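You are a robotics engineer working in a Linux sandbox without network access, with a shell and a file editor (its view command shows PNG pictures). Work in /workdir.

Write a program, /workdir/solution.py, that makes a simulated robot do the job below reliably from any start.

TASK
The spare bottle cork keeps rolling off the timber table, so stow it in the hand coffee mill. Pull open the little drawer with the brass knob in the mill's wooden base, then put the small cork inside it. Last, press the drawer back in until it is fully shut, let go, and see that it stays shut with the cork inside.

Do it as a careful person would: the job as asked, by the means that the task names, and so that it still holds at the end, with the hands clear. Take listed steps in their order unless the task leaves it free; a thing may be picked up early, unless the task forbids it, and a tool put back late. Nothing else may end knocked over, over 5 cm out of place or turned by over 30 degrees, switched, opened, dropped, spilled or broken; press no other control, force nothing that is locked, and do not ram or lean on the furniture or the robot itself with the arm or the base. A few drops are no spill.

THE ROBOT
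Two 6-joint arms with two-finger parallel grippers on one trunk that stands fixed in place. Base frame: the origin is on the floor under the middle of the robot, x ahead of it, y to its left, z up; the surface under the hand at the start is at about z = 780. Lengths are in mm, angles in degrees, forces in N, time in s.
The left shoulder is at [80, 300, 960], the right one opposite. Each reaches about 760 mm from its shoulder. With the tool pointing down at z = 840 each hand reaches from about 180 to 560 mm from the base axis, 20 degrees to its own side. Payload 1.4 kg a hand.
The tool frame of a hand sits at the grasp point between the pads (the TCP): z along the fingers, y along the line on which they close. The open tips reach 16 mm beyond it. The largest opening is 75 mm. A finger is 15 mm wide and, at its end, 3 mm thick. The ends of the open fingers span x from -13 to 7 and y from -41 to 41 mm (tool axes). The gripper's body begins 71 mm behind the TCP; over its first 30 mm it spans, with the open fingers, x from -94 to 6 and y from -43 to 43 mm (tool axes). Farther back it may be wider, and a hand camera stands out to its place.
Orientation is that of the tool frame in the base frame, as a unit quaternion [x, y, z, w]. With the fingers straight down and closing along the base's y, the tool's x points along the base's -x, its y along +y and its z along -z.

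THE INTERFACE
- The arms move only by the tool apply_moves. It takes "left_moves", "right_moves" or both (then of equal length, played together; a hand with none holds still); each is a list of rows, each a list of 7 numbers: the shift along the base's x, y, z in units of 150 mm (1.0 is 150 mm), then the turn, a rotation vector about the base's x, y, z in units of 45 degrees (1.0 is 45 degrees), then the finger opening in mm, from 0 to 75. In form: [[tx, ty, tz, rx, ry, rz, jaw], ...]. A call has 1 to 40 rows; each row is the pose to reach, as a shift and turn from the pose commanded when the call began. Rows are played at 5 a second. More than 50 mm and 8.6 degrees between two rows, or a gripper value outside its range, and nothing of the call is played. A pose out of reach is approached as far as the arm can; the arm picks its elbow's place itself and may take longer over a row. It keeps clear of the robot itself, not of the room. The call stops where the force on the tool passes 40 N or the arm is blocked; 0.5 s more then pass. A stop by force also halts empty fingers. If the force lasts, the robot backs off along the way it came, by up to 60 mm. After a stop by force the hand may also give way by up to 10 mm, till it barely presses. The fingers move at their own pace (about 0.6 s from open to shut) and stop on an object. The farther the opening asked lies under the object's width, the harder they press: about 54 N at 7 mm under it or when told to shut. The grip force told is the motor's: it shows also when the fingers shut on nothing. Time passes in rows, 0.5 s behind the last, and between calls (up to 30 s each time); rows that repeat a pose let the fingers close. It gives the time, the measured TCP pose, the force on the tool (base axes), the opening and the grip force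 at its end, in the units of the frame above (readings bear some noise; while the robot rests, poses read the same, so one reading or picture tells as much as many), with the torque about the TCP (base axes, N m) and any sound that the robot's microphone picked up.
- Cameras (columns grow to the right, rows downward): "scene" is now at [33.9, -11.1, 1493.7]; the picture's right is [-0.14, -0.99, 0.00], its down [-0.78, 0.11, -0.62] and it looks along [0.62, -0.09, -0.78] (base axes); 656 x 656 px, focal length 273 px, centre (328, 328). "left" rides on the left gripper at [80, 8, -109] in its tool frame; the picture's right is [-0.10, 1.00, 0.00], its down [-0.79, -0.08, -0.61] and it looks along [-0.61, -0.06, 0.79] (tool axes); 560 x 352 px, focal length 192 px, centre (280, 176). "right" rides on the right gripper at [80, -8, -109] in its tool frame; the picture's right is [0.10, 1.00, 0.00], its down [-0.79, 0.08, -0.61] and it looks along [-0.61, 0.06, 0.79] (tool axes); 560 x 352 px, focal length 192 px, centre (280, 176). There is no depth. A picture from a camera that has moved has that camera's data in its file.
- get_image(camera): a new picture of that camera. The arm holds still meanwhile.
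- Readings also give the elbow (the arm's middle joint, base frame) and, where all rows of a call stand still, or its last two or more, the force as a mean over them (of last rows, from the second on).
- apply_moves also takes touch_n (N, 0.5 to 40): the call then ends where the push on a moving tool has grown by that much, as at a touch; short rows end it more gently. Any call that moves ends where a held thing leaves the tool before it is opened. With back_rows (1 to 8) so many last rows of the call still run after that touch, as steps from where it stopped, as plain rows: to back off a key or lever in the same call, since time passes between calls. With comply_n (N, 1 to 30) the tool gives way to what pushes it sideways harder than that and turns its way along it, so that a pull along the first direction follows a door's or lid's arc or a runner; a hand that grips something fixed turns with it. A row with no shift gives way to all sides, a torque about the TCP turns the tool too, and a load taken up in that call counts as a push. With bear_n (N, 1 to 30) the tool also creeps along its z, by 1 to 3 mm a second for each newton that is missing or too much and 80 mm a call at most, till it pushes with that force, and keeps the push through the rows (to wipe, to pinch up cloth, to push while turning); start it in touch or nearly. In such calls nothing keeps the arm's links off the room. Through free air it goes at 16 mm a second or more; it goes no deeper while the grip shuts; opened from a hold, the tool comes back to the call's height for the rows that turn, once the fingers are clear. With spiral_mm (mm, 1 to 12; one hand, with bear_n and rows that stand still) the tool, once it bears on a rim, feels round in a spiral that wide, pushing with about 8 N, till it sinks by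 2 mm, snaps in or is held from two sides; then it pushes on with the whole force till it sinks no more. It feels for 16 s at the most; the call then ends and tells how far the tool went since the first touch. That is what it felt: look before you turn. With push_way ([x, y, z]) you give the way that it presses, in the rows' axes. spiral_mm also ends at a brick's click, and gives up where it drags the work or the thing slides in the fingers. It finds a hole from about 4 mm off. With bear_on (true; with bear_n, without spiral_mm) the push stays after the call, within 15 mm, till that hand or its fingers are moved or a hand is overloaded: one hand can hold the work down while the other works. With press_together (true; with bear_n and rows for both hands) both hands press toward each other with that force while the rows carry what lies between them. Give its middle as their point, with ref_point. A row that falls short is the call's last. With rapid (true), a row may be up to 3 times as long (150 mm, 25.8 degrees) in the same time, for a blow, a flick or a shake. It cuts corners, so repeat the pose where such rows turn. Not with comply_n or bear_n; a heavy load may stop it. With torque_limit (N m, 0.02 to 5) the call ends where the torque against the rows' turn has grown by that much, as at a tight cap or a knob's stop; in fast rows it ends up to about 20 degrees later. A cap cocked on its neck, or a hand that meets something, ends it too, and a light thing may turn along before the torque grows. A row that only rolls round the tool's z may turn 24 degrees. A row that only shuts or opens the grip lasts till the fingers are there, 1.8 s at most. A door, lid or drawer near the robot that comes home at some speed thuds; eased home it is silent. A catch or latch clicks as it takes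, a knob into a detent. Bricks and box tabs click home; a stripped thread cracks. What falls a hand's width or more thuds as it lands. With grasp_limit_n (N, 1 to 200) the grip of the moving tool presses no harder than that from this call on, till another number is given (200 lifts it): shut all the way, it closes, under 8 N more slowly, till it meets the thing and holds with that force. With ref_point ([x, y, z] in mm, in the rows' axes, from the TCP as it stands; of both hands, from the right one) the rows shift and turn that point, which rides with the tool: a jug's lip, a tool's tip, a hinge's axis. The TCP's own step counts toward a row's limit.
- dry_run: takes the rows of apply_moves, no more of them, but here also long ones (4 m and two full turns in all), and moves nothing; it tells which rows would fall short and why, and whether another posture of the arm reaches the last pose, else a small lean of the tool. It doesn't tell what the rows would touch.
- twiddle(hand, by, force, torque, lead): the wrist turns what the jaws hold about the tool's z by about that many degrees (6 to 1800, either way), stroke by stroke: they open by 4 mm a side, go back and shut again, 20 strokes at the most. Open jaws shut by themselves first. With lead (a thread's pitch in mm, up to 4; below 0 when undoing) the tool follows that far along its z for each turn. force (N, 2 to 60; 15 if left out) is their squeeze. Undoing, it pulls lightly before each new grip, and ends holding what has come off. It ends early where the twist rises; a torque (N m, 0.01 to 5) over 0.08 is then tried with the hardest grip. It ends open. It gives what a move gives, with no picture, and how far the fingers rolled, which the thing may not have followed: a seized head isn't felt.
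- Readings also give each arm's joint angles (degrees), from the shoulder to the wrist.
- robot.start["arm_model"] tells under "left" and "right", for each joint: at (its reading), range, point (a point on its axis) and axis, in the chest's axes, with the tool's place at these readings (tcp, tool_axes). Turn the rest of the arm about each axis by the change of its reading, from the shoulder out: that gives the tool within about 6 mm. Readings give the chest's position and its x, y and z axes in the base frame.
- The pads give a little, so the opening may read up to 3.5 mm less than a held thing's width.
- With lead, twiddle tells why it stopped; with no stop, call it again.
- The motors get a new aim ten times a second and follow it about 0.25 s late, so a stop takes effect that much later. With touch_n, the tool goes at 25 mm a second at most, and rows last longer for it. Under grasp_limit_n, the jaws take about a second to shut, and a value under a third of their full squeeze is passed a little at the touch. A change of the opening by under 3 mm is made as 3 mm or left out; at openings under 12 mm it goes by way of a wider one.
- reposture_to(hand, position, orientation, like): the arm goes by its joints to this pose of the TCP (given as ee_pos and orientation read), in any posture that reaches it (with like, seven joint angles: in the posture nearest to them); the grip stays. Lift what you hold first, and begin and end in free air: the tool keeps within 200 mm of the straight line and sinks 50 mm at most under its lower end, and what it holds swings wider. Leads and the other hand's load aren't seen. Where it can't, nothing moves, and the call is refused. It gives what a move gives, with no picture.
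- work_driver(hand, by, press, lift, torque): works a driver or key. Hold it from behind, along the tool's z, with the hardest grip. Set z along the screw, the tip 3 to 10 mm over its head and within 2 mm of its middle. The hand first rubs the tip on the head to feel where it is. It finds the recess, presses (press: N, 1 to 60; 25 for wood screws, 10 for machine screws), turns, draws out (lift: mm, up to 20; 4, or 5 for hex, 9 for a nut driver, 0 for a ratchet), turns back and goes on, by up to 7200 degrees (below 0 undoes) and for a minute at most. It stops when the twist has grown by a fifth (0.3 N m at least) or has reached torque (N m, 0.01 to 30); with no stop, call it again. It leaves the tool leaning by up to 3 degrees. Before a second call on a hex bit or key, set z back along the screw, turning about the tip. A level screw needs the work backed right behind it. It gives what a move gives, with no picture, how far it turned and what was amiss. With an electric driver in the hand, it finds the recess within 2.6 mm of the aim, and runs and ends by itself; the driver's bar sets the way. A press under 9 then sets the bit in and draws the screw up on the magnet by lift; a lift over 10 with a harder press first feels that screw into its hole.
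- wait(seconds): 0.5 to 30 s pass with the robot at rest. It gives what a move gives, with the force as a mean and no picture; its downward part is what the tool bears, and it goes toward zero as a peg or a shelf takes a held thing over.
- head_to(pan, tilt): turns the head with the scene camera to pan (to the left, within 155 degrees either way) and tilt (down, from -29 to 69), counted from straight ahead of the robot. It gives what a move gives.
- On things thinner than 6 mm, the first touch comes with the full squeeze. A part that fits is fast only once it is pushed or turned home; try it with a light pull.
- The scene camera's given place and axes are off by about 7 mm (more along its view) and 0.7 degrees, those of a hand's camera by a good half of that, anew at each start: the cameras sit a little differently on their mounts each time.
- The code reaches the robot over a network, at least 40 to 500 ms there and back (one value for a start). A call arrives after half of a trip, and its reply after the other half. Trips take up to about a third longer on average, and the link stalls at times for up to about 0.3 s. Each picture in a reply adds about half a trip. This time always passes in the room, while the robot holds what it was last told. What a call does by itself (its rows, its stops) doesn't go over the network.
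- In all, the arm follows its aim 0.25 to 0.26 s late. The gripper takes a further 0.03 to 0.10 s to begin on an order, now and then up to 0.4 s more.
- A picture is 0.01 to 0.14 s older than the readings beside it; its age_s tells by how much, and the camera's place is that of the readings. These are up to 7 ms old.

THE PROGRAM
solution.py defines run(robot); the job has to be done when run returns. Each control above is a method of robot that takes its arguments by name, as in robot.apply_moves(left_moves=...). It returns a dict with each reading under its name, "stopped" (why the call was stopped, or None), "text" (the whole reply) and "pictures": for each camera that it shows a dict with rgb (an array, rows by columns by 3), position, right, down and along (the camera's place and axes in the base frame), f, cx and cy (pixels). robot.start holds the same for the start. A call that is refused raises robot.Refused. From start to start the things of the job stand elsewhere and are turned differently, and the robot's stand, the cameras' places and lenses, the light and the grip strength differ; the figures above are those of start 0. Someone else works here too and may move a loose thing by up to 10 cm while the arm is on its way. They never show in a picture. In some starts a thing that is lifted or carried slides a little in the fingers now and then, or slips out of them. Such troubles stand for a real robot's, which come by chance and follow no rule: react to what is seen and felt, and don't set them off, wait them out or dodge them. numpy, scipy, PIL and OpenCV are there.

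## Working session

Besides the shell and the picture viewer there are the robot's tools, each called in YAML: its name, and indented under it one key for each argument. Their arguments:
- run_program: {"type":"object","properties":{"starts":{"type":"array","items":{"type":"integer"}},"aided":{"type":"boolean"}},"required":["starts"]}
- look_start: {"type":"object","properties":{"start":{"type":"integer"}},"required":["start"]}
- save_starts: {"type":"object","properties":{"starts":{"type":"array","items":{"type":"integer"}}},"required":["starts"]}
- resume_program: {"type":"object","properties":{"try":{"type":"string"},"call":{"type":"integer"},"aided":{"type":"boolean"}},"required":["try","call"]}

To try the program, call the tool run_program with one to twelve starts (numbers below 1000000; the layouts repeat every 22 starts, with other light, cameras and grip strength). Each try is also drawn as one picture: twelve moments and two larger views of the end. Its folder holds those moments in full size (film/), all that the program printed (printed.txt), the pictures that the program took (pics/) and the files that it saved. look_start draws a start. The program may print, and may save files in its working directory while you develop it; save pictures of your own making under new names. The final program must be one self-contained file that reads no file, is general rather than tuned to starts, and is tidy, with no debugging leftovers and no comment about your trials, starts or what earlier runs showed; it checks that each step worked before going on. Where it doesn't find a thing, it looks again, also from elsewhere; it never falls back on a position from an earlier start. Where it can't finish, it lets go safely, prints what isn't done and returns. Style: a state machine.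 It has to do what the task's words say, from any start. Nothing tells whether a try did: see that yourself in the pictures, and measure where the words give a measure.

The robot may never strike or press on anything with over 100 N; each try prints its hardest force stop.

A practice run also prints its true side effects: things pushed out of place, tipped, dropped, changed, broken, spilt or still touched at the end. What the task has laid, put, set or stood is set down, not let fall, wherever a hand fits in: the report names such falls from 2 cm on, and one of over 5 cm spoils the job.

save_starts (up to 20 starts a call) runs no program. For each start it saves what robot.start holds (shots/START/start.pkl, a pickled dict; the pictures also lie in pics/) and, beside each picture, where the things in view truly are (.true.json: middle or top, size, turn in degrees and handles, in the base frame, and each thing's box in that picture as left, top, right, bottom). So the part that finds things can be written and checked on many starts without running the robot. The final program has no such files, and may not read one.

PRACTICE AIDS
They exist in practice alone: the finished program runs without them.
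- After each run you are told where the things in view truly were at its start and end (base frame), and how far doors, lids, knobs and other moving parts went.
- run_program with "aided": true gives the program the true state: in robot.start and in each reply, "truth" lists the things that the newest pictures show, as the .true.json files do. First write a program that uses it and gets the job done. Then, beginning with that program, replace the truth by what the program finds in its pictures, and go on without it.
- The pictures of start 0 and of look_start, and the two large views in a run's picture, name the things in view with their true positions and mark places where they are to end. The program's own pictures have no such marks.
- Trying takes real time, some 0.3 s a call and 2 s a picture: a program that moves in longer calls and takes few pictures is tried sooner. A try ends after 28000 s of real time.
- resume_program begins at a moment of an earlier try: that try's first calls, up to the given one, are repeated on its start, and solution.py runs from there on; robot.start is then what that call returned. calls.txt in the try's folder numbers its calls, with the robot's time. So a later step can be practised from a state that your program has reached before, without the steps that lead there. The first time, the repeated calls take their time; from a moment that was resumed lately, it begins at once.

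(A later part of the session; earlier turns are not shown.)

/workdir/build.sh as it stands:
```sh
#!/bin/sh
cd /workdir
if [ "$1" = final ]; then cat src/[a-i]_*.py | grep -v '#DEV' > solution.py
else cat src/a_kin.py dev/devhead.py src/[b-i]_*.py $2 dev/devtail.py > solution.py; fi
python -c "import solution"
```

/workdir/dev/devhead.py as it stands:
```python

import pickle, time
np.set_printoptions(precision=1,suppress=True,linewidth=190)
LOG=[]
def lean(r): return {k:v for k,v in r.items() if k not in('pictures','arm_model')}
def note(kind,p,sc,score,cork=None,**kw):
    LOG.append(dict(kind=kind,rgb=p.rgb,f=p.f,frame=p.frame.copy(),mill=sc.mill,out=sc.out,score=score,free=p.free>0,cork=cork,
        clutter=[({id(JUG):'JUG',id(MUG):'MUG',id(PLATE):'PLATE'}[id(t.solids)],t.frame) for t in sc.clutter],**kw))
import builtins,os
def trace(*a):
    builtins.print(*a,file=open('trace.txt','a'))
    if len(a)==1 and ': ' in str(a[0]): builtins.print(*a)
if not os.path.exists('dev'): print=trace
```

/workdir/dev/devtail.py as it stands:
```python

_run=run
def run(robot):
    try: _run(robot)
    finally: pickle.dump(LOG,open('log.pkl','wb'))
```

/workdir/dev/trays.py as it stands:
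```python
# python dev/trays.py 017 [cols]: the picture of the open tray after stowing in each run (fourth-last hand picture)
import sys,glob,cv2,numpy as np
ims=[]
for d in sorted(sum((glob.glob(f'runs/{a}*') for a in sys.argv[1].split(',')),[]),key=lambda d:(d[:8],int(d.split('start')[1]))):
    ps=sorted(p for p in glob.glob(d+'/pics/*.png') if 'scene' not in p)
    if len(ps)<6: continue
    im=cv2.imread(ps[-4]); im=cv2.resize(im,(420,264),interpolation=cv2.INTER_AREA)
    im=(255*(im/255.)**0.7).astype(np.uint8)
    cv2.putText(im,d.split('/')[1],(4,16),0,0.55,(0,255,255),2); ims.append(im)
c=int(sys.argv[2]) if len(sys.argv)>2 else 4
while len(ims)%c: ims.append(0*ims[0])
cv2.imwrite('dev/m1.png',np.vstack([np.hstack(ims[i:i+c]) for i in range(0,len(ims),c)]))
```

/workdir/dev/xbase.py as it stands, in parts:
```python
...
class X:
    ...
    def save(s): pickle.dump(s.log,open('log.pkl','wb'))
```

View /workdir/dev/m1.png

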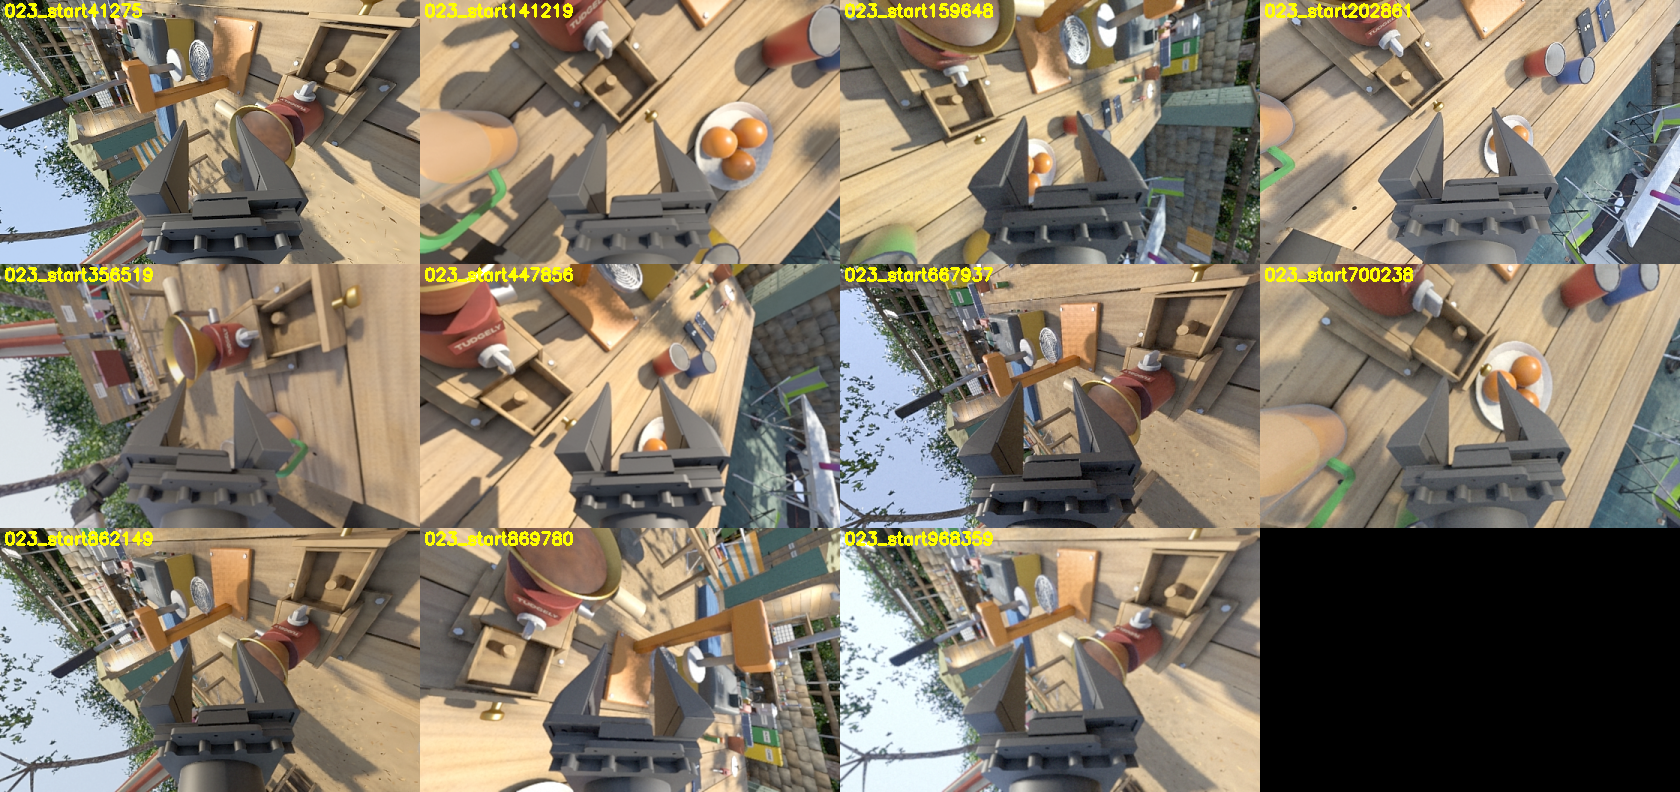

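run_program:
  starts: [181990,160649,454018,336284,256686,349962,329050,384553,631551,115212,543587]

```text
start 181990: the program ran to its end; ended at 296 s after 115 calls; force stops 0; side effects: none; picture: runs/024_start181990/film.png
truly, at the start (base frame, mm): coffee mill drawer middle [630.0, 220.0, 818.0], slid to 0.0 (shut 0.0, open 85.0); cork middle [604.0, -144.0, 795.0], turned 22.0 degrees; enamel mug middle [526.0, -296.0, 820.0], turned -104.0 degrees; juice jug middle [390.0, 228.0, 865.0], turned 90.0 degrees; enamel mug middle [411.0, -153.0, 820.0], turned -126.0 degrees; coffee mill grind screw middle [630.0, 197.0, 896.0], turned to -0.0 degrees (shut 0.0, open 120.0); orange half middle [708.0, -228.0, 804.0], turned 0.0 degrees; orange half middle [708.0, -152.0, 804.0], turned 0.0 degrees; enamel plate middle [730.0, -190.0, 789.0], turned 0.0 degrees; coffee mill crank middle [709.0, 250.0, 957.0], turned to -0.0 degrees (shut 0.0, open 360.0); orange half middle [774.0, -190.0, 804.0], turned 0.0 degrees
truly, at the end (base frame, mm): coffee mill drawer middle [630.0, 220.0, 818.0], slid to 0.0 (shut 0.0, open 85.0); juice jug middle [390.0, 228.0, 865.0], turned 90.0 degrees; enamel mug middle [526.0, -296.0, 820.0], turned -104.0 degrees
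truly, parts that move: coffee mill drawer slides from 0 (shut) to 85 (open) mm: 0 at the start, 0 to 85 on the way, 0 at the end; coffee mill grind screw turns from 0 (shut) to 120 (open) degrees: -0 at the start, -0 to -0 on the way, -0 at the end; coffee mill crank turns from 0 (shut) to 360 (open) degrees: -0 at the start, -0 to -0 on the way, -0 at the end; citrus press ram slides from 0 (shut) to 60 (open) mm: -0 at the start, -0 to -0 on the way, -0 at the end; citrus press lever turns from 0 (shut) to 100 (open) degrees: -0 at the start, -0 to -0 on the way, -0 at the end
sight_cork: the cork does not show where it was thought to be

start 160649: the program ran to its end; ended at 208 s after 90 calls; force stops 0; side effects: none; picture: runs/024_start160649/film.png
truly, at the start (base frame, mm): coffee mill drawer middle [630.0, 220.0, 818.0], slid to 0.0 (shut 0.0, open 85.0); cork middle [513.0, 111.0, 795.0], turned -95.0 degrees; coffee mill drawer top [630.0, 242.0, 798.0], turned 0.0 degrees; juice jug middle [390.0, 228.0, 865.0], turned 90.0 degrees; enamel mug middle [454.0, -126.0, 820.0], turned -104.0 degrees; coffee mill grind screw middle [630.0, 197.0, 896.0], turned to -0.0 degrees (shut 0.0, open 120.0); enamel mug middle [339.0, 17.0, 820.0], turned -126.0 degrees; orange half middle [636.0, -58.0, 804.0], turned 0.0 degrees; coffee mill crank middle [709.0, 250.0, 957.0], turned to -0.0 degrees (shut 0.0, open 360.0); enamel plate middle [658.0, -20.0, 789.0], turned 0.0 degrees; orange half middle [636.0, 18.0, 804.0], turned 0.0 degrees; orange half middle [702.0, -20.0, 804.0], turned 0.0 degrees
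truly, at the end (base frame, mm): coffee mill drawer middle [630.0, 220.0, 818.0], slid to -0.0 (shut 0.0, open 85.0); juice jug middle [390.0, 228.0, 865.0], turned 90.0 degrees
truly, parts that move: coffee mill drawer slides from 0 (shut) to 85 (open) mm: 0 at the start, 0 to 85 on the way, -0 at the end; coffee mill grind screw turns from 0 (shut) to 120 (open) degrees: -0 at the start, -0 to -0 on the way, -0 at the end; coffee mill crank turns from 0 (shut) to 360 (open) degrees: -0 at the start, -0 to -0 on the way, -0 at the end; citrus press ram slides from 0 (shut) to 60 (open) mm: -0 at the start, -0 to -0 on the way, -0 at the end; citrus press lever turns from 0 (shut) to 100 (open) degrees: -0 at the start, -0 to -0 on the way, -0 at the end

start 454018: the program ran to its end; ended at 202 s after 88 calls; force stops 0; side effects: none; picture: runs/024_start454018/film.png
truly, at the start (base frame, mm): coffee mill drawer middle [630.0, 220.0, 818.0], slid to 0.0 (shut 0.0, open 85.0); cork middle [325.0, 114.0, 795.0], turned -75.0 degrees; coffee mill drawer top [630.0, 242.0, 798.0], turned 0.0 degrees; juice jug middle [390.0, 228.0, 865.0], turned 90.0 degrees; enamel mug middle [464.0, -126.0, 820.0], turned -104.0 degrees; coffee mill grind screw middle [630.0, 197.0, 896.0], turned to -0.0 degrees (shut 0.0, open 120.0); enamel mug middle [349.0, 17.0, 820.0], turned -126.0 degrees; orange half middle [646.0, -58.0, 804.0], turned 0.0 degrees; coffee mill crank middle [709.0, 250.0, 957.0], turned to -0.0 degrees (shut 0.0, open 360.0); enamel plate middle [668.0, -20.0, 789.0], turned 0.0 degrees; orange half middle [646.0, 18.0, 804.0], turned 0.0 degrees; orange half middle [712.0, -20.0, 804.0], turned 0.0 degrees
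truly, at the end (base frame, mm): coffee mill drawer middle [630.0, 220.0, 818.0], slid to -0.0 (shut 0.0, open 85.0); juice jug middle [390.0, 228.0, 865.0], turned 90.0 degrees
truly, parts that move: coffee mill drawer slides from 0 (shut) to 85 (open) mm: 0 at the start, 0 to 85 on the way, -0 at the end; coffee mill grind screw turns from 0 (shut) to 120 (open) degrees: -0 at the start, -0 to -0 on the way, -0 at the end; coffee mill crank turns from 0 (shut) to 360 (open) degrees: -0 at the start, -0 to -0 on the way, -0 at the end; citrus press ram slides from 0 (shut) to 60 (open) mm: -0 at the start, -0 to -0 on the way, -0 at the end; citrus press lever turns from 0 (shut) to 100 (open) degrees: -0 at the start, -0 to -0 on the way, -0 at the end

start 336284: the program ran to its end; ended at 237 s after 116 calls; force stops 0; side effects: none; picture: runs/024_start336284/film.png
truly, at the start (base frame, mm): coffee mill drawer middle [630.0, 220.0, 818.0], slid to 0.0 (shut 0.0, open 85.0); cork middle [569.0, 127.0, 795.0], turned -50.0 degrees; coffee mill drawer top [630.0, 242.0, 798.0], turned 0.0 degrees; juice jug middle [390.0, 228.0, 865.0], turned 90.0 degrees; enamel mug middle [526.0, -169.0, 820.0], turned -104.0 degrees; enamel mug middle [411.0, -26.0, 820.0], turned -126.0 degrees; coffee mill grind screw middle [630.0, 197.0, 896.0], turned to -0.0 degrees (shut 0.0, open 120.0); coffee mill crank middle [709.0, 250.0, 957.0], turned to -0.0 degrees (shut 0.0, open 360.0); orange half middle [708.0, -101.0, 804.0], turned 0.0 degrees; enamel plate middle [730.0, -63.0, 789.0], turned 0.0 degrees; orange half middle [708.0, -25.0, 804.0], turned 0.0 degrees
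truly, at the end (base frame, mm): coffee mill drawer middle [630.0, 220.0, 818.0], slid to 0.0 (shut 0.0, open 85.0); juice jug middle [390.0, 228.0, 865.0], turned 90.0 degrees
truly, parts that move: coffee mill drawer slides from 0 (shut) to 85 (open) mm: 0 at the start, 0 to 84.6 on the way, 0 at the end; coffee mill grind screw turns from 0 (shut) to 120 (open) degrees: -0 at the start, -0 to -0 on the way, -0 at the end; coffee mill crank turns from 0 (shut) to 360 (open) degrees: -0 at the start, -0 to -0 on the way, -0 at the end; citrus press ram slides from 0 (shut) to 60 (open) mm: -0 at the start, -0 to -0 on the way, -0 at the end; citrus press lever turns from 0 (shut) to 100 (open) degrees: -0 at the start, -0 to -0 on the way, -0 at the end
pick_cork: the left arm was held back

start 256686: the program ran to its end; ended at 303 s after 119 calls; force stops 0; side effects: none; picture: runs/024_start256686/film.png
truly, at the start (base frame, mm): coffee mill drawer middle [580.0, 170.0, 818.0], slid to 0.0 (shut 0.0, open 85.0); cork middle [549.0, -57.0, 795.0], turned -56.0 degrees; coffee mill drawer top [580.0, 192.0, 798.0], turned 0.0 degrees; enamel mug middle [476.0, -243.0, 820.0], turned -104.0 degrees; juice jug middle [340.0, 178.0, 865.0], turned 90.0 degrees; enamel mug middle [361.0, -100.0, 820.0], turned -126.0 degrees; coffee mill grind screw middle [580.0, 147.0, 896.0], turned to -0.0 degrees (shut 0.0, open 120.0); coffee mill crank middle [659.0, 200.0, 957.0], turned to -0.0 degrees (shut 0.0, open 360.0); orange half middle [658.0, -175.0, 804.0], turned 0.0 degrees; orange half middle [658.0, -99.0, 804.0], turned 0.0 degrees; enamel plate middle [680.0, -137.0, 789.0], turned 0.0 degrees; orange half middle [724.0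, -137.0, 804.0], turned 0.0 degrees
truly, at the end (base frame, mm): coffee mill drawer middle [580.0, 170.0, 818.0], slid to 0.0 (shut 0.0, open 85.0); juice jug middle [340.0, 178.0, 865.0], turned 90.0 degrees; enamel mug middle [476.0, -243.0, 820.0], turned -104.0 degrees
truly, parts that move: coffee mill drawer slides from 0 (shut) to 85 (open) mm: 0 at the start, 0 to 85 on the way, 0 at the end; coffee mill grind screw turns from 0 (shut) to 120 (open) degrees: -0 at the start, -0 to -0 on the way, -0 at the end; coffee mill crank turns from 0 (shut) to 360 (open) degrees: -0 at the start, -0 to -0 on the way, -0 at the end; citrus press ram slides from 0 (shut) to 60 (open) mm: -0 at the start, -0 to -0 on the way, -0 at the end; citrus press lever turns from 0 (shut) to 100 (open) degrees: -0 at the start, -0 to -0 on the way, -0 at the end

start 349962: the program ran to its end; ended at 188 s after 86 calls; force stops 0; side effects: none; picture: runs/024_start349962/film.png
truly, at the start (base frame, mm): coffee mill drawer middle [630.0, 220.0, 818.0], slid to 0.0 (shut 0.0, open 85.0); cork middle [587.0, -70.0, 795.0], turned -152.0 degrees; coffee mill drawer top [630.0, 242.0, 798.0], turned 0.0 degrees; enamel mug middle [526.0, -252.0, 820.0], turned -104.0 degrees; juice jug middle [390.0, 228.0, 865.0], turned 90.0 degrees; enamel mug middle [411.0, -109.0, 820.0], turned -126.0 degrees; coffee mill grind screw middle [630.0, 197.0, 896.0], turned to -0.0 degrees (shut 0.0, open 120.0); orange half middle [708.0, -184.0, 804.0], turned 0.0 degrees; coffee mill crank middle [709.0, 250.0, 957.0], turned to -0.0 degrees (shut 0.0, open 360.0); orange half middle [708.0, -108.0, 804.0], turned 0.0 degrees; enamel plate middle [730.0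, -146.0, 789.0], turned 0.0 degrees; orange half middle [774.0, -146.0, 804.0], turned 0.0 degrees
truly, at the end (base frame, mm): coffee mill drawer middle [630.0, 220.0, 818.0], slid to -0.0 (shut 0.0, open 85.0); juice jug middle [390.0, 228.0, 865.0], turned 90.0 degrees
truly, parts that move: coffee mill drawer slides from 0 (shut) to 85 (open) mm: 0 at the start, 0 to 83.4 on the way, -0 at the end; coffee mill grind screw turns from 0 (shut) to 120 (open) degrees: -0 at the start, -0 to -0 on the way, -0 at the end; coffee mill crank turns from 0 (shut) to 360 (open) degrees: -0 at the start, -0 to -0 on the way, -0 at the end; citrus press ram slides from 0 (shut) to 60 (open) mm: -0 at the start, -0 to -0 on the way, -0 at the end; citrus press lever turns from 0 (shut) to 100 (open) degrees: -0 at the start, -0 to -0 on the way, -0 at the end

start 329050: the program ran to its end; ended at 222 s after 90 calls; force stops 0; side effects: none; picture: runs/024_start329050/film.png
truly, at the start (base frame, mm): coffee mill drawer middle [630.0, 170.0, 818.0], slid to 0.0 (shut 0.0, open 85.0); cork middle [528.0, -20.0, 795.0], turned -83.0 degrees; coffee mill drawer top [630.0, 192.0, 798.0], turned 0.0 degrees; juice jug middle [390.0, 178.0, 865.0], turned 90.0 degrees; enamel mug middle [526.0, -265.0, 820.0], turned -104.0 degrees; enamel mug middle [411.0, -122.0, 820.0], turned -126.0 degrees; coffee mill grind screw middle [630.0, 147.0, 896.0], turned to -0.0 degrees (shut 0.0, open 120.0); coffee mill crank middle [709.0, 200.0, 957.0], turned to -0.0 degrees (shut 0.0, open 360.0); orange half middle [708.0, -197.0, 804.0], turned 0.0 degrees; orange half middle [708.0, -121.0, 804.0], turned 0.0 degrees; enamel plate middle [730.0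, -159.0, 789.0], turned 0.0 degrees; orange half middle [774.0, -159.0, 804.0], turned 0.0 degrees
truly, at the end (base frame, mm): coffee mill drawer middle [630.0, 170.0, 818.0], slid to -0.0 (shut 0.0, open 85.0); juice jug middle [390.0, 178.0, 865.0], turned 90.0 degrees; enamel mug middle [526.0, -265.0, 820.0], turned -104.0 degrees
truly, parts that move: coffee mill drawer slides from 0 (shut) to 85 (open) mm: 0 at the start, 0 to 85 on the way, -0 at the end; coffee mill grind screw turns from 0 (shut) to 120 (open) degrees: -0 at the start, -0 to -0 on the way, -0 at the end; coffee mill crank turns from 0 (shut) to 360 (open) degrees: -0 at the start, -0 to -0 on the way, -0 at the end; citrus press ram slides from 0 (shut) to 60 (open) mm: -0 at the start, -0 to -0 on the way, -0 at the end; citrus press lever turns from 0 (shut) to 100 (open) degrees: -0 at the start, -0 to -0 on the way, -0 at the end

start 384553: the program ran to its end; ended at 289 s after 107 calls; force stops 0; side effects: none; picture: runs/024_start384553/film.png
truly, at the start (base frame, mm): coffee mill drawer middle [630.0, 220.0, 818.0], slid to 0.0 (shut 0.0, open 85.0); cork middle [588.0, -137.0, 795.0], turned 2.0 degrees; enamel mug middle [526.0, -239.0, 820.0], turned -104.0 degrees; juice jug middle [390.0, 228.0, 865.0], turned 90.0 degrees; enamel mug middle [411.0, -96.0, 820.0], turned -126.0 degrees; coffee mill grind screw middle [630.0, 197.0, 896.0], turned to -0.0 degrees (shut 0.0, open 120.0); orange half middle [708.0, -171.0, 804.0], turned 0.0 degrees; coffee mill crank middle [709.0, 250.0, 957.0], turned to -0.0 degrees (shut 0.0, open 360.0); orange half middle [708.0, -95.0, 804.0], turned 0.0 degrees; enamel plate middle [730.0, -133.0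, 789.0], turned 0.0 degrees; orange half middle [774.0, -133.0, 804.0], turned 0.0 degrees
truly, at the end (base frame, mm): coffee mill drawer middle [630.0, 220.0, 818.0], slid to 0.0 (shut 0.0, open 85.0); juice jug middle [390.0, 228.0, 865.0], turned 90.0 degrees; enamel mug middle [526.0, -239.0, 820.0], turned -104.0 degrees
truly, parts that move: coffee mill drawer slides from 0 (shut) to 85 (open) mm: 0 at the start, 0 to 82.9 on the way, 0 at the end; coffee mill grind screw turns from 0 (shut) to 120 (open) degrees: -0 at the start, -0 to -0 on the way, -0 at the end; coffee mill crank turns from 0 (shut) to 360 (open) degrees: -0 at the start, -0 to -0 on the way, -0 at the end; citrus press ram slides from 0 (shut) to 60 (open) mm: -0 at the start, -0 to -0 on the way, -0 at the end; citrus press lever turns from 0 (shut) to 100 (open) degrees: -0 at the start, -0 to -0 on the way, -0 at the end

start 631551: the program ran to its end; ended at 228 s after 107 calls; force stops 0; side effects: none; picture: runs/024_start631551/film.png
truly, at the start (base frame, mm): coffee mill drawer middle [580.0, 270.0, 818.0], slid to 0.0 (shut 0.0, open 85.0); cork middle [530.0, 97.0, 795.0], turned -77.0 degrees; juice jug middle [340.0, 278.0, 865.0], turned 90.0 degrees; enamel mug middle [476.0, -235.0, 820.0], turned -104.0 degrees; coffee mill grind screw middle [580.0, 247.0, 896.0], turned to -0.0 degrees (shut 0.0, open 120.0); enamel mug middle [361.0, -92.0, 820.0], turned -126.0 degrees; coffee mill crank middle [659.0, 300.0, 957.0], turned to -0.0 degrees (shut 0.0, open 360.0); orange half middle [658.0, -167.0, 804.0], turned 0.0 degrees; orange half middle [658.0, -91.0, 804.0], turned 0.0 degrees; enamel plate middle [680.0, -129.0, 789.0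], turned 0.0 degrees; orange half middle [724.0, -129.0, 804.0], turned 0.0 degrees
truly, at the end (base frame, mm): coffee mill drawer middle [580.0, 270.0, 818.0], slid to 0.0 (shut 0.0, open 85.0); juice jug middle [340.0, 278.0, 865.0], turned 90.0 degrees; enamel mug middle [476.0, -235.0, 820.0], turned -104.0 degrees
truly, parts that move: coffee mill drawer slides from 0 (shut) to 85 (open) mm: 0 at the start, 0 to 85 on the way, 0 at the end; coffee mill grind screw turns from 0 (shut) to 120 (open) degrees: -0 at the start, -0 to -0 on the way, -0 at the end; coffee mill crank turns from 0 (shut) to 360 (open) degrees: -0 at the start, -0 to -0 on the way, -0 at the end; citrus press ram slides from 0 (shut) to 60 (open) mm: -0 at the start, -0 to -0 on the way, -0 at the end; citrus press lever turns from 0 (shut) to 100 (open) degrees: -0 at the start, -0 to -0 on the way, -0 at the end

start 115212: the program ran to its end; ended at 212 s after 100 calls; force stops 0; side effects: none; picture: runs/024_start115212/film.png
truly, at the start (base frame, mm): coffee mill drawer middle [630.0, 220.0, 818.0], slid to 0.0 (shut 0.0, open 85.0); cork middle [553.0, 79.0, 795.0], turned 169.0 degrees; coffee mill drawer top [630.0, 242.0, 798.0], turned 0.0 degrees; juice jug middle [390.0, 228.0, 865.0], turned 90.0 degrees; enamel mug middle [526.0, -188.0, 820.0], turned -104.0 degrees; enamel mug middle [411.0, -45.0, 820.0], turned -126.0 degrees; coffee mill grind screw middle [630.0, 197.0, 896.0], turned to -0.0 degrees (shut 0.0, open 120.0); orange half middle [708.0, -120.0, 804.0], turned 0.0 degrees; coffee mill crank middle [709.0, 250.0, 957.0], turned to -0.0 degrees (shut 0.0, open 360.0); enamel plate middle [730.0, -82.0, 789.0],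 turned 0.0 degrees; orange half middle [708.0, -44.0, 804.0], turned 0.0 degrees; orange half middle [774.0, -82.0, 804.0], turned 0.0 degrees
truly, at the end (base frame, mm): coffee mill drawer middle [630.0, 220.0, 818.0], slid to -0.0 (shut 0.0, open 85.0); juice jug middle [390.0, 228.0, 865.0], turned 90.0 degrees
truly, parts that move: coffee mill drawer slides from 0 (shut) to 85 (open) mm: 0 at the start, 0 to 85 on the way, -0 at the end; coffee mill grind screw turns from 0 (shut) to 120 (open) degrees: -0 at the start, -0 to -0 on the way, -0 at the end; coffee mill crank turns from 0 (shut) to 360 (open) degrees: -0 at the start, -0 to -0 on the way, -0 at the end; citrus press ram slides from 0 (shut) to 60 (open) mm: -0 at the start, -0 to -0 on the way, -0 at the end; citrus press lever turns from 0 (shut) to 100 (open) degrees: -0 at the start, -0 to -0 on the way, -0 at the end

start 543587: the program ran to its end; ended at 202 s after 86 calls; force stops 0; side effects: none; picture: runs/024_start543587/film.png
truly, at the start (base frame, mm): coffee mill drawer middle [630.0, 220.0, 818.0], slid to 0.0 (shut 0.0, open 85.0); cork middle [515.0, -74.0, 795.0], turned 163.0 degrees; enamel mug middle [526.0, -261.0, 820.0], turned -104.0 degrees; juice jug middle [390.0, 228.0, 865.0], turned 90.0 degrees; enamel mug middle [411.0, -118.0, 820.0], turned -126.0 degrees; coffee mill grind screw middle [630.0, 197.0, 896.0], turned to -0.0 degrees (shut 0.0, open 120.0); orange half middle [708.0, -193.0, 804.0], turned 0.0 degrees; coffee mill crank middle [709.0, 250.0, 957.0], turned to -0.0 degrees (shut 0.0, open 360.0); orange half middle [708.0, -117.0, 804.0], turned 0.0 degrees; enamel plate middle [730.0, -155.0, 789.0], turned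 0.0 degrees; orange half middle [774.0, -155.0, 804.0], turned 0.0 degrees
truly, at the end (base frame, mm): coffee mill drawer middle [630.0, 220.0, 818.0], slid to 0.0 (shut 0.0, open 85.0); juice jug middle [390.0, 228.0, 865.0], turned 90.0 degrees; enamel mug middle [526.0, -261.0, 820.0], turned -104.0 degrees
truly, parts that move: coffee mill drawer slides from 0 (shut) to 85 (open) mm: 0 at the start, 0 to 85 on the way, 0 at the end; coffee mill grind screw turns from 0 (shut) to 120 (open) degrees: -0 at the start, -0 to -0 on the way, -0 at the end; coffee mill crank turns from 0 (shut) to 360 (open) degrees: -0 at the start, -0 to -0 on the way, -0 at the end; citrus press ram slides from 0 (shut) to 60 (open) mm: -0 at the start, -0 to -0 on the way, -0 at the end; citrus press lever turns from 0 (shut) to 100 (open) degrees: -0 at the start, -0 to -0 on the way, -0 at the end
```

```bash
cd /workdir && grep . runs/024*/printed.txt; python dev/trays.py 024 4; sed -n 1,60p runs/024_start336284/calls.txt | cut -c1-200; ls runs/024_start336284/pics runs/024_start336284/film
```

```text
runs/024_start181990/printed.txt:sight_cork: the cork does not show where it was thought to be
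runs/024_start336284/printed.txt:pick_cork: the left arm was held back
1 3.4 s apply_moves
2 4.9 s apply_moves
3 8.1 s apply_moves
4 9.3 s apply_moves
5 10.3 s head_to
6 12.9 s apply_moves
7 16.1 s apply_moves
8 16.1 s get_image
9 26.0 s apply_moves
10 26.1 s get_image
11 32.5 s apply_moves
12 32.5 s get_image
13 38.2 s apply_moves
14 39.5 s apply_moves
15 39.6 s get_image
16 41.3 s apply_moves
17 42.1 s apply_moves
18 43.4 s apply_moves
19 45.2 s apply_moves
20 48.2 s apply_moves
21 48.2 s get_image
22 51.1 s apply_moves
23 52.5 s apply_moves
24 52.5 s get_image
25 54.2 s apply_moves
26 54.2 s get_image
27 55.8 s apply_moves
28 56.8 s apply_moves
29 57.9 s apply_moves
30 59.3 s apply_moves
31 60.2 s apply_moves
32 63.6 s apply_moves
33 65.4 s apply_moves
34 69.8 s apply_moves
35 71.7 s apply_moves
36 72.7 s apply_moves
37 73.7 s apply_moves
38 76.2 s apply_moves
39 78.2 s apply_moves
40 80.8 s apply_moves
41 84.2 s apply_moves
42 84.3 s get_image
43 91.3 s apply_moves
44 91.3 s get_image
45 100.7 s apply_moves
46 101.7 s apply_moves
47 101.7 s get_image
48 104.4 s apply_moves
49 106.0 s apply_moves
50 107.2 s apply_moves
51 108.3 s apply_moves
52 109.5 s apply_moves
53 110.6 s apply_moves
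54 111.8 s apply_moves
55 112.9 s apply_moves
56 114.1 s apply_moves
57 115.3 s apply_moves
58 117.6 s apply_moves
59 119.0 s apply_moves
60 120.3 s apply_moves
runs/024_start336284/film:
00_0s.png
01_16s.png
02_32s.png
03_51s.png
04_70s.png
05_84s.png
06_107s.png
07_119s.png
08_151s.png
09_183s.png
10_205s.png
11_237s.png

runs/024_start336284/pics:
000_left.json
000_left.png
000_right.json
000_right.png
000_scene.json
000_scene.png
010_scene.json
010_scene.png
013_left.json
013_left.png
016_left.json
016_left.png
020_left.json
020_left.png
027_left.json
027_left.png
031_left.json
031_left.png
033_left.json
033_left.png
054_left.json
054_left.png
057_left.json
057_left.png
061_left.json
061_left.png
084_left.json
084_left.png
087_left.json
087_left.png
090_left.json
090_left.png
092_left.json
092_left.png
098_left.json
098_left.png
107_left.json
107_left.png
111_left.json
111_left.png
138_left.json
138_left.png
142_left.json
142_left.png
```

View /workdir/dev/m1.png

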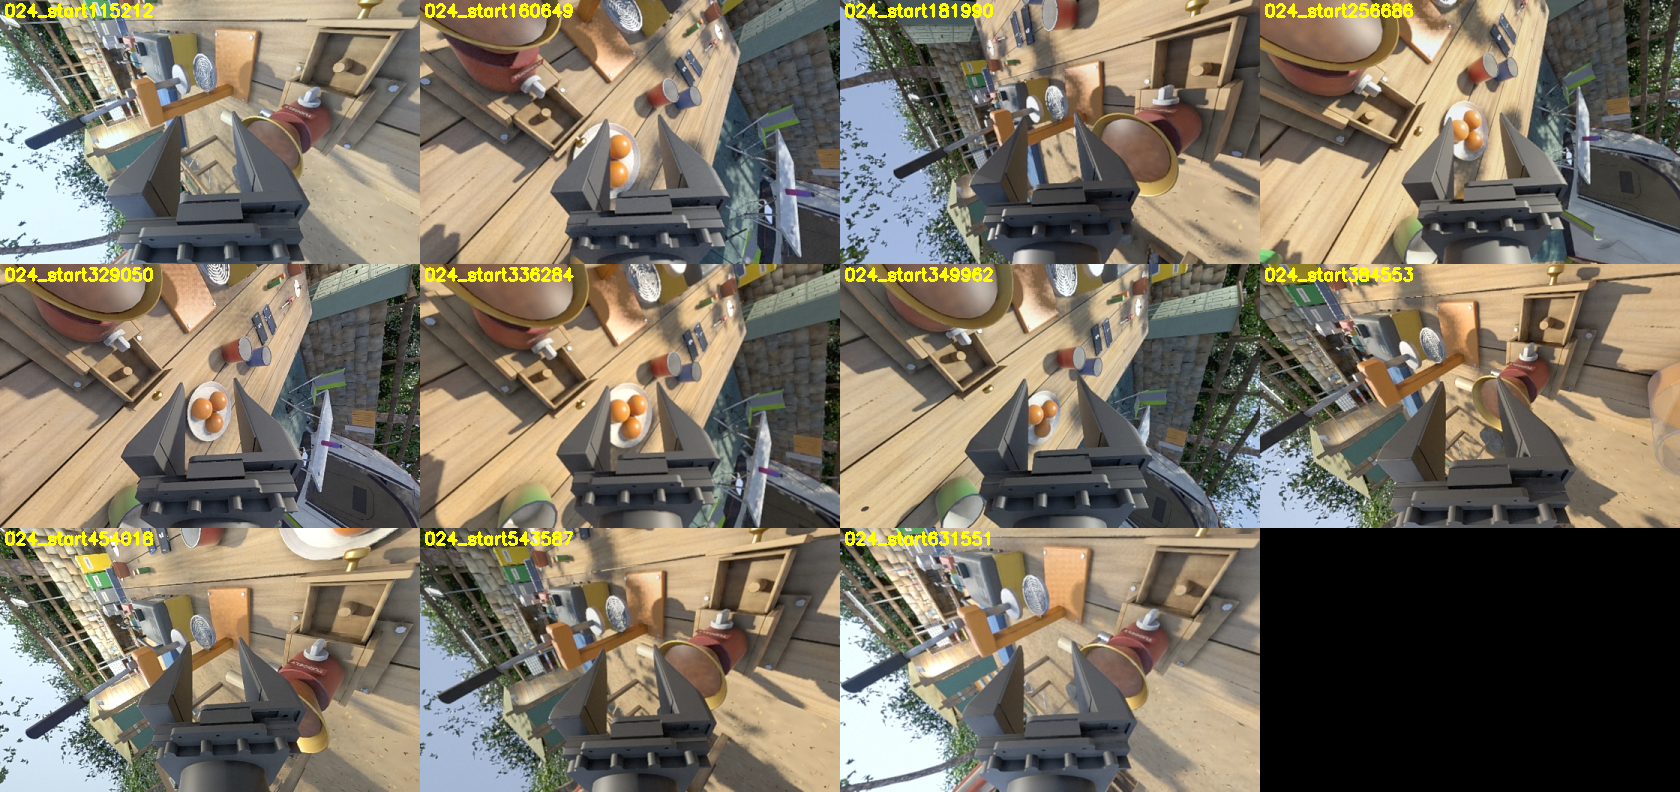

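```bash
cd /workdir && python - <<'E'
from PIL import Image
d='runs/024_start336284/'
ims=[Image.open(d+'pics/'+n+'_left.png') for n in ('016','020','027','031','033')]
W=Image.new('RGB',(560*3,352*2))
for i,m in enumerate(ims): W.paste(m,(560*(i%3),352*(i//3)))
f=Image.open(d+'film/02_32s.png'); print(f.size)
W.paste(f.resize((352,352)),(1120,352))
W.save('dev/m2.png')
E
./build.sh dev
```

```text
(640, 400)
```

View /workdir/dev/m2.png

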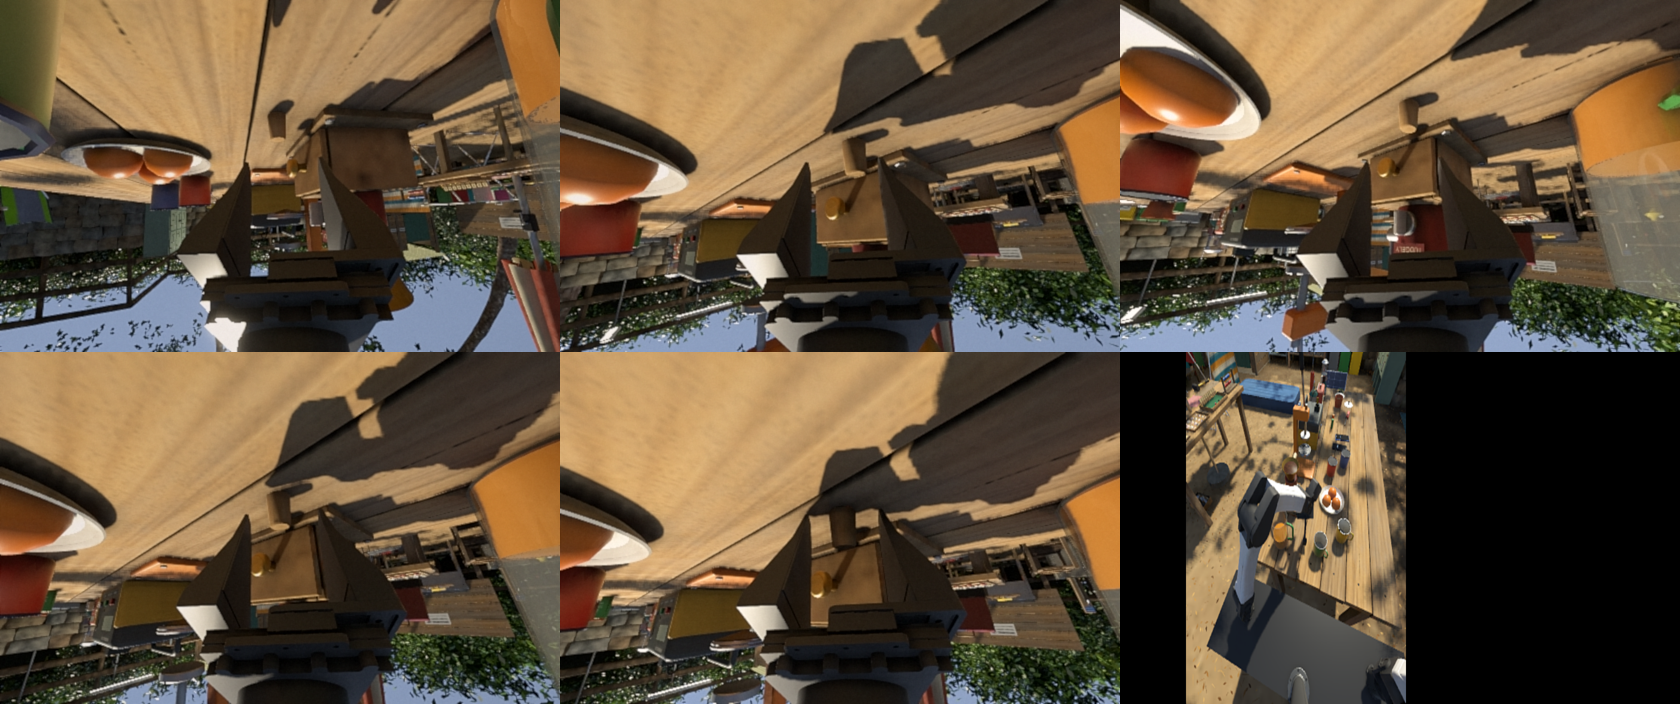

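run_program:
  starts: [336284,181990]

```text
start 336284: the program ran to its end; ended at 220 s after 107 calls; force stops 0; side effects: none; picture: runs/025_start336284/film.png
truly, at the start (base frame, mm): coffee mill drawer middle [630.0, 220.0, 818.0], slid to 0.0 (shut 0.0, open 85.0); cork middle [569.0, 127.0, 795.0], turned -50.0 degrees; coffee mill drawer top [630.0, 242.0, 798.0], turned 0.0 degrees; juice jug middle [390.0, 228.0, 865.0], turned 90.0 degrees; enamel mug middle [526.0, -169.0, 820.0], turned -104.0 degrees; enamel mug middle [411.0, -26.0, 820.0], turned -126.0 degrees; coffee mill grind screw middle [630.0, 197.0, 896.0], turned to -0.0 degrees (shut 0.0, open 120.0); coffee mill crank middle [709.0, 250.0, 957.0], turned to -0.0 degrees (shut 0.0, open 360.0); orange half middle [708.0, -101.0, 804.0], turned 0.0 degrees; enamel plate middle [730.0, -63.0, 789.0], turned 0.0 degrees; orange half middle [708.0, -25.0, 804.0], turned 0.0 degrees
truly, at the end (base frame, mm): coffee mill drawer middle [630.0, 220.0, 818.0], slid to 0.0 (shut 0.0, open 85.0); juice jug middle [390.0, 228.0, 865.0], turned 90.0 degrees
truly, parts that move: coffee mill drawer slides from 0 (shut) to 85 (open) mm: 0 at the start, 0 to 85 on the way, 0 at the end; coffee mill grind screw turns from 0 (shut) to 120 (open) degrees: -0 at the start, -0 to -0 on the way, -0 at the end; coffee mill crank turns from 0 (shut) to 360 (open) degrees: -0 at the start, -0 to -0 on the way, -0 at the end; citrus press ram slides from 0 (shut) to 60 (open) mm: -0 at the start, -0 to -0 on the way, -0 at the end

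start 181990: the program ran to its end; ended at 301 s after 115 calls; force stops 0; side effects: none; picture: runs/025_start181990/film.png
truly, at the start (base frame, mm): coffee mill drawer middle [630.0, 220.0, 818.0], slid to 0.0 (shut 0.0, open 85.0); cork middle [604.0, -144.0, 795.0], turned 22.0 degrees; enamel mug middle [526.0, -296.0, 820.0], turned -104.0 degrees; juice jug middle [390.0, 228.0, 865.0], turned 90.0 degrees; enamel mug middle [411.0, -153.0, 820.0], turned -126.0 degrees; coffee mill grind screw middle [630.0, 197.0, 896.0], turned to -0.0 degrees (shut 0.0, open 120.0); orange half middle [708.0, -228.0, 804.0], turned 0.0 degrees; orange half middle [708.0, -152.0, 804.0], turned 0.0 degrees; enamel plate middle [730.0, -190.0, 789.0], turned 0.0 degrees; coffee mill crank middle [709.0, 250.0, 957.0], turned to -0.0 degrees (shut 0.0, open 360.0); orange half middle [774.0, -190.0, 804.0], turned 0.0 degrees
truly, at the end (base frame, mm): coffee mill drawer middle [630.0, 220.0, 818.0], slid to 0.0 (shut 0.0, open 85.0); juice jug middle [390.0, 228.0, 865.0], turned 90.0 degrees; enamel mug middle [526.0, -296.0, 820.0], turned -104.0 degrees
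truly, parts that move: coffee mill drawer slides from 0 (shut) to 85 (open) mm: 0 at the start, 0 to 85 on the way, 0 at the end; coffee mill grind screw turns from 0 (shut) to 120 (open) degrees: -0 at the start, -0 to -0 on the way, -0 at the end; coffee mill crank turns from 0 (shut) to 360 (open) degrees: -0 at the start, -0 to -0 on the way, -0 at the end; citrus press ram slides from 0 (shut) to 60 (open) mm: -0 at the start, -0 to -0 on the way, -0 at the end; citrus press lever turns from 0 (shut) to 100 (open) degrees: -0 at the start, -0 to -0 on the way, -0 at the end
sight_cork: no hand has room to take the cork
sight_cork: the cork does not show where it was thought to be
```

```bash
cd /workdir && grep -v -E 'slide|line err' runs/025_start181990/trace.txt | head -60; grep -v -E 'slide' runs/025_start336284/trace.txt | head -40; cat > solution.py <<'E'
import pickle
def run(robot):
    s=robot.start
    print({k:v for k,v in s.items() if k.startswith('left')})
    pickle.dump({k:v for k,v in s.items() if k!='pictures'},open('held.pkl','wb'))
    robot.get_image(camera='left')
    robot.get_image(camera='scene')
    robot.get_image(camera='right')
E
```

```text
left mount 0.8220789894048256 [  81.3    7.9 -112. ]
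right mount 0.8742984288082409 [  72.6   -3.9 -102.9]
== RAISE_ARMS 0.0 1
== SURVEY 10.1 1
posture left [-45.  10.  75.  70.  90.   0.] 884 0
   route room 65.0 65.0 65.0
posture right [-45.  10.  75.  70.  90.   0.] 884 0
   route room 65.0 65.0 65.0
mill [631.5 237.  780. ] [  0.    0.  -90.5]
clutter [(2, np.float64(19.0), [732.0, -197.0], 164), (2, np.float64(170.0), [402.0, 238.0], -96), (2, np.float64(80.0), [536.0, -282.0], -100), (2, np.float64(80.0), [434.0, -146.0], -128)]
cork candidates [(0.2, [624.0, 40.0], 1), (0.2, [640.0, 32.0], 1), (0.19, [616.0, 40.0], 1)]
   plan left knob_grasp 20.0 [56.3 22.8  0.  -1. ] [ 29.3  61.2  73.    2.4 135.2 -67.7]
   plan right knob_grasp 19.4 [58.4 25.1 -3.  -0. ] [ 36.8  72.8  54.7  -9.   97.5 105.7]
== CHOOSE 17.8 4
== SIGHT_CORK 17.8 4
   plan left cork_grasp 25.7 [-27.6  54.8] [24.4 66.7 46.1 32.1 88.2 -2.6]
   plan left vantage -8.1 [-78.2 -28.4  58.9  67.9 -23.5  -4.7] [ 34.6  28.   93.5   7.3 157.2 -41.4]
   route room 65.0 57.0 60.0
drawer out 0.0 0.6085575900673672 0.6333700414199485
fix 0.64 [ -5.5 -12.    1.3   0.3  -0.8  -1.4]
   plan left vantage -0.0 [15.1 -4.2 -0.4  0.5 -0.8 -0.9] [22.5 53.8 56.7 34.3 87.4 -3.8]
   route room 59.0 30.0 48.0
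cork seen 1.4 [ 65. 117.  -2.] [0. 0. 1.] [624.  40. 795.]
   plan left cork_grasp -112.7 [18.8 42.4] [ 16.5  69.8  45.5  24.  115.6  27.1]
   plan right cork_grasp -719.1 [97.3 59.8] [ 32.5  83.7  13.8  68.6  62.9 -61.4]
sight_cork: no hand has room to take the cork
== RECOVER 36.8 10
== CHOOSE 36.8 10
== SEEK_CORK 36.8 10
posture left [-45.  10.  75.  70.  90.   0.] 883 0
   route room 48.0 48.0 65.0
posture right [-45.  10.  75.  70.  90.   0.] 883 0
clutter [(2, np.float64(19.0), [732.0, -197.0], 164), (2, np.float64(170.0), [401.0, 238.0], -96), (2, np.float64(80.0), [540.0, -288.0], -104), (2, np.float64(80.0), [433.0, -147.0], -132)]
cork candidates [(0.19, [632.0, 8.0], 1), (0.19, [608.0, 8.0], 1), (0.19, [600.0, 40.0], 1)]
== CHOOSE 48.1 11
== SIGHT_CORK 48.1 11
   plan left cork_grasp 24.1 [-28.3  49.6] [25.2 68.4 45.2 26.5 88.3 -1. ]
   plan left vantage 0.8 [ 5.5 -4.7  2.  -1.2  0.   0.7] [24.9 50.8 65.2 23.6 87.8  0.1]
   route room 65.0 35.0 50.0
cork seen -4.8 [27. 70. -3.] [ 1.   0.1 -0.1] [632.   8. 795.]
sight_cork: the cork does not show where it was thought to be
== RECOVER 57.5 13
== CHOOSE 57.5 13
== SEEK_CORK 57.5 13
posture left [-45.  10.  75.  70.  90.   0.] 909 0
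   route room 48.0 43.0 65.0
posture right [-45.  10.  75.  70.  90.   0.] 909 0
clutter [(2, np.float64(19.0), [722.0, -203.0], 166), (2, np.float64(170.0), [395.0, 231.0], -96), (2, np.float64(80.0), [529.0, -291.0], -104), (2, np.float64(80.0), [426.0, -155.0], -132)]
cork candidates [(0.25, [602.0, -156.0], 1), (0.17, [528.0, 104.0], 1), (0.16, [520.0, 80.0], 1)]
== CHOOSE 67.3 15
== SIGHT_CORK 67.3 15
   plan left cork_grasp -709.4 [-21.3  64.1] [39.5 82.8 13.5 59.6 97.8 18.1]
   plan right cork_grasp 13.3 [-30.1  63.2] [ 18.1  64.2  47.1  50.1 109.7  45. ]
   plan right vantage 0.1 [  0.5  -1.9  -3.4  11.7 -12.4   1.8] [39.4 31.4 79.2 22.5 88.1 -0.5]
   route room 65.0 60.0 60.0
drawer out -4.0 0.5589952972313275 0.5367586225845122
fix 0.59 [ 2.7 -9.  -1.7 -3.4  1.1 -1.9]
   plan right vantage 1.0 [-0.9 -3.   0.2  0.1 -1.5 -1. ] [ 20.8  50.9  56.6  51.5 108.8  48.5]
   route room 59.0 49.0 49.0
cork seen 14.4 [ 4. -3. -2.] [0. 0. 1.] [ 601.7 -156.   795. ]
left mount 0.8345255580682783 [  87.4    6.3 -111.8]
right mount 0.8537649424619282 [  79.9   -7.7 -107.3]
== RAISE_ARMS 0.0 1
== SURVEY 9.2 1
posture left [-45.  10.  75.  70.  90.   0.] 905 0
   route room 65.0 65.0 65.0
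posture right [-45.  10.  75.  70.  90.   0.] 905 0
   route room 65.0 65.0 65.0
mill [657.1 251.1 780. ] [  0.    0.  -89.4]
clutter [(2, np.float64(19.0), [758.0, -72.0], 173), (2, np.float64(170.0), [407.0, 249.0], -88), (2, np.float64(80.0), [555.0, -171.0], -108), (2, np.float64(80.0), [439.0, -24.0], -124)]
cork candidates [(0.57, [577.0, 119.0], 1), (0.25, [595.0, 161.0], 0), (0.2, [656.0, 56.0], 1)]
   plan left knob_grasp 19.4 [57.  18.8  3.  -0.9] [ 26.1  62.8  70.6  -0.9 130.2 -74.3]
   plan right knob_grasp 14.4 [60.8 20.7 -0.3 -0.8] [ 37.4  85.7  28.9   3.2 101.9 107. ]
== CHOOSE 16.0 4
== SIGHT_CORK 16.0 4
   plan left cork_grasp 23.9 [20.1 52.6] [ 24.7  51.3  75.4  24.8 115.4  38.3]
   plan left vantage -7.1 [-72.   18.3  53.7  -4.7   6.2  62.9] [ -1.6  27.1  74.1  62.1 106.1  48.4]
   route room 65.0 60.0 60.0
drawer out 0.0 0.6300739208973895 0.6921102048888844
fix 0.7 [24.6 -1.3 -1.3  0.7  0.3  1.6]
   plan left vantage 0.7 [ 1.3  6.9  5.8  0.3  0.1 -0.4] [ 28.8  33.7  89.6  29.5 116.3  40.5]
   route room 47.0 35.0 49.0
cork seen 9.5 [26.  5. -6.] [0. 0. 1.] [577.3 119.1 795. ]
   plan left cork_grasp 4.0 [49.3 59.4] [ 23.5  69.   38.3  62.4 118.   69. ]
== PICK_CORK 30.0 9
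   route room 47.0 16.0 16.0
cork seen 10.9 [-9.  5.  1.] [0. 0. 1.] [603.4 124.4 788.5]
cork seen 6.4 [3. 1. 2.] [0. 0. 1.] [594.6 130.4 789.4]
   line err [-0.8  2.1 -3.6  0.3  0.4 -0.1]
   line err [ 0.5  0.9  3.6  0.  -0.2 -0.1]
   line err [ 4.3 -1.9  3.1 -0.6 -1.  -0.2]
   line err [-5.3  1.8 -7.4  0.6  1.1  0.5]
   line err [ 2.3  0.   1.9 -0.2 -0.2 -0.2]
   line err [ 2.3  0.   1.9 -0.2 -0.2 -0.2]
== CHOOSE 48.3 11
== SET_CORK_DOWN 48.3 11
   plan left set_down 24.2 [557.5  55.2 -55.1] [ 28.3  40.3  94.2  16.3 100.6  18.4]
   route room 26.0 23.0 23.0
   line err [ 1.5 -0.7  3.2 -0.3 -0.6 -0.1]
   line err [ 1.8  0.2  3.1 -0.  -0.4  0.1]
```

resume_program:
  try: "024_start336284"
  call: 16

```text
start 336284: the program ran to its end; ended at 42 s after 3 calls; force stops 0; side effects: mug green is still touched; picture: runs/026_start336284/film.png
truly, at the start (base frame, mm): coffee mill drawer middle [630.0, 220.0, 818.0], slid to 0.0 (shut 0.0, open 85.0); cork middle [569.0, 127.0, 795.0], turned -50.0 degrees; coffee mill drawer top [630.0, 242.0, 798.0], turned 0.0 degrees; juice jug middle [390.0, 228.0, 865.0], turned 90.0 degrees; enamel mug middle [526.0, -169.0, 820.0], turned -104.0 degrees; enamel mug middle [411.0, -26.0, 820.0], turned -126.0 degrees; coffee mill grind screw middle [630.0, 197.0, 896.0], turned to -0.0 degrees (shut 0.0, open 120.0); coffee mill crank middle [709.0, 250.0, 957.0], turned to -0.0 degrees (shut 0.0, open 360.0); orange half middle [708.0, -101.0, 804.0], turned 0.0 degrees; enamel plate middle [730.0, -63.0, 789.0], turned 0.0 degrees; orange half middle [708.0, -25.0, 804.0], turned 0.0 degrees
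truly, at the end (base frame, mm): coffee mill drawer middle [630.0, 220.0, 818.0], slid to 0.0 (shut 0.0, open 85.0); cork middle [569.0, 127.0, 795.0], turned -50.0 degrees; orange half middle [708.0, -25.0, 804.0], turned 0.0 degrees; enamel mug middle [417.0, -21.0, 828.0], turned -124.0 degrees; juice jug middle [390.0, 228.0, 865.0], turned 90.0 degrees; coffee mill crank middle [709.0, 250.0, 957.0], turned to -0.0 degrees (shut 0.0, open 360.0); enamel plate middle [730.0, -63.0, 789.0], turned 0.0 degrees; orange half middle [708.0, -101.0, 804.0], turned 0.0 degrees; orange half middle [774.0, -63.0, 804.0], turned 0.0 degrees; enamel mug middle [526.0, -169.0, 820.0], turned -104.0 degrees; citrus press ram middle [920.0, 220.0, 1006.0], slid to -0.0 (shut 0.0, open 60.0); enamel mug middle [965.0, -36.0, 820.0], turned -20.0 degrees
truly, parts that move: coffee mill drawer slides from 0 (shut) to 85 (open) mm: 0 at the start, 0 to 0 on the way, 0 at the end; coffee mill grind screw turns from 0 (shut) to 120 (open) degrees: -0 at the start, -0 to -0 on the way, -0 at the end; coffee mill crank turns from 0 (shut) to 360 (open) degrees: -0 at the start, -0 to -0 on the way, -0 at the end; citrus press ram slides from 0 (shut) to 60 (open) mm: -0 at the start, -0 to -0 on the way, -0 at the end
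{'left_ee_pos': [576.2, 117.8, 817.2], 'left_orientation': [-0.422, 0.857, 0.098, 0.279], 'left_wrist_force': [11.9, -8.1, 3.4], 'left_torque': [-0.29, 0.47, 0.23], 'left_finger_gap': 55.0, 'left_grip_force': 0.0, 'left_joint angles': [25.0, 62.3, 0.0, 48.7, 56.0, 122.1, 73.5], 'left_elbow': [290.0, 193.2, 1083.0], "left joints allow a turn about the tool's z of": [40.0, -40.0]}
```

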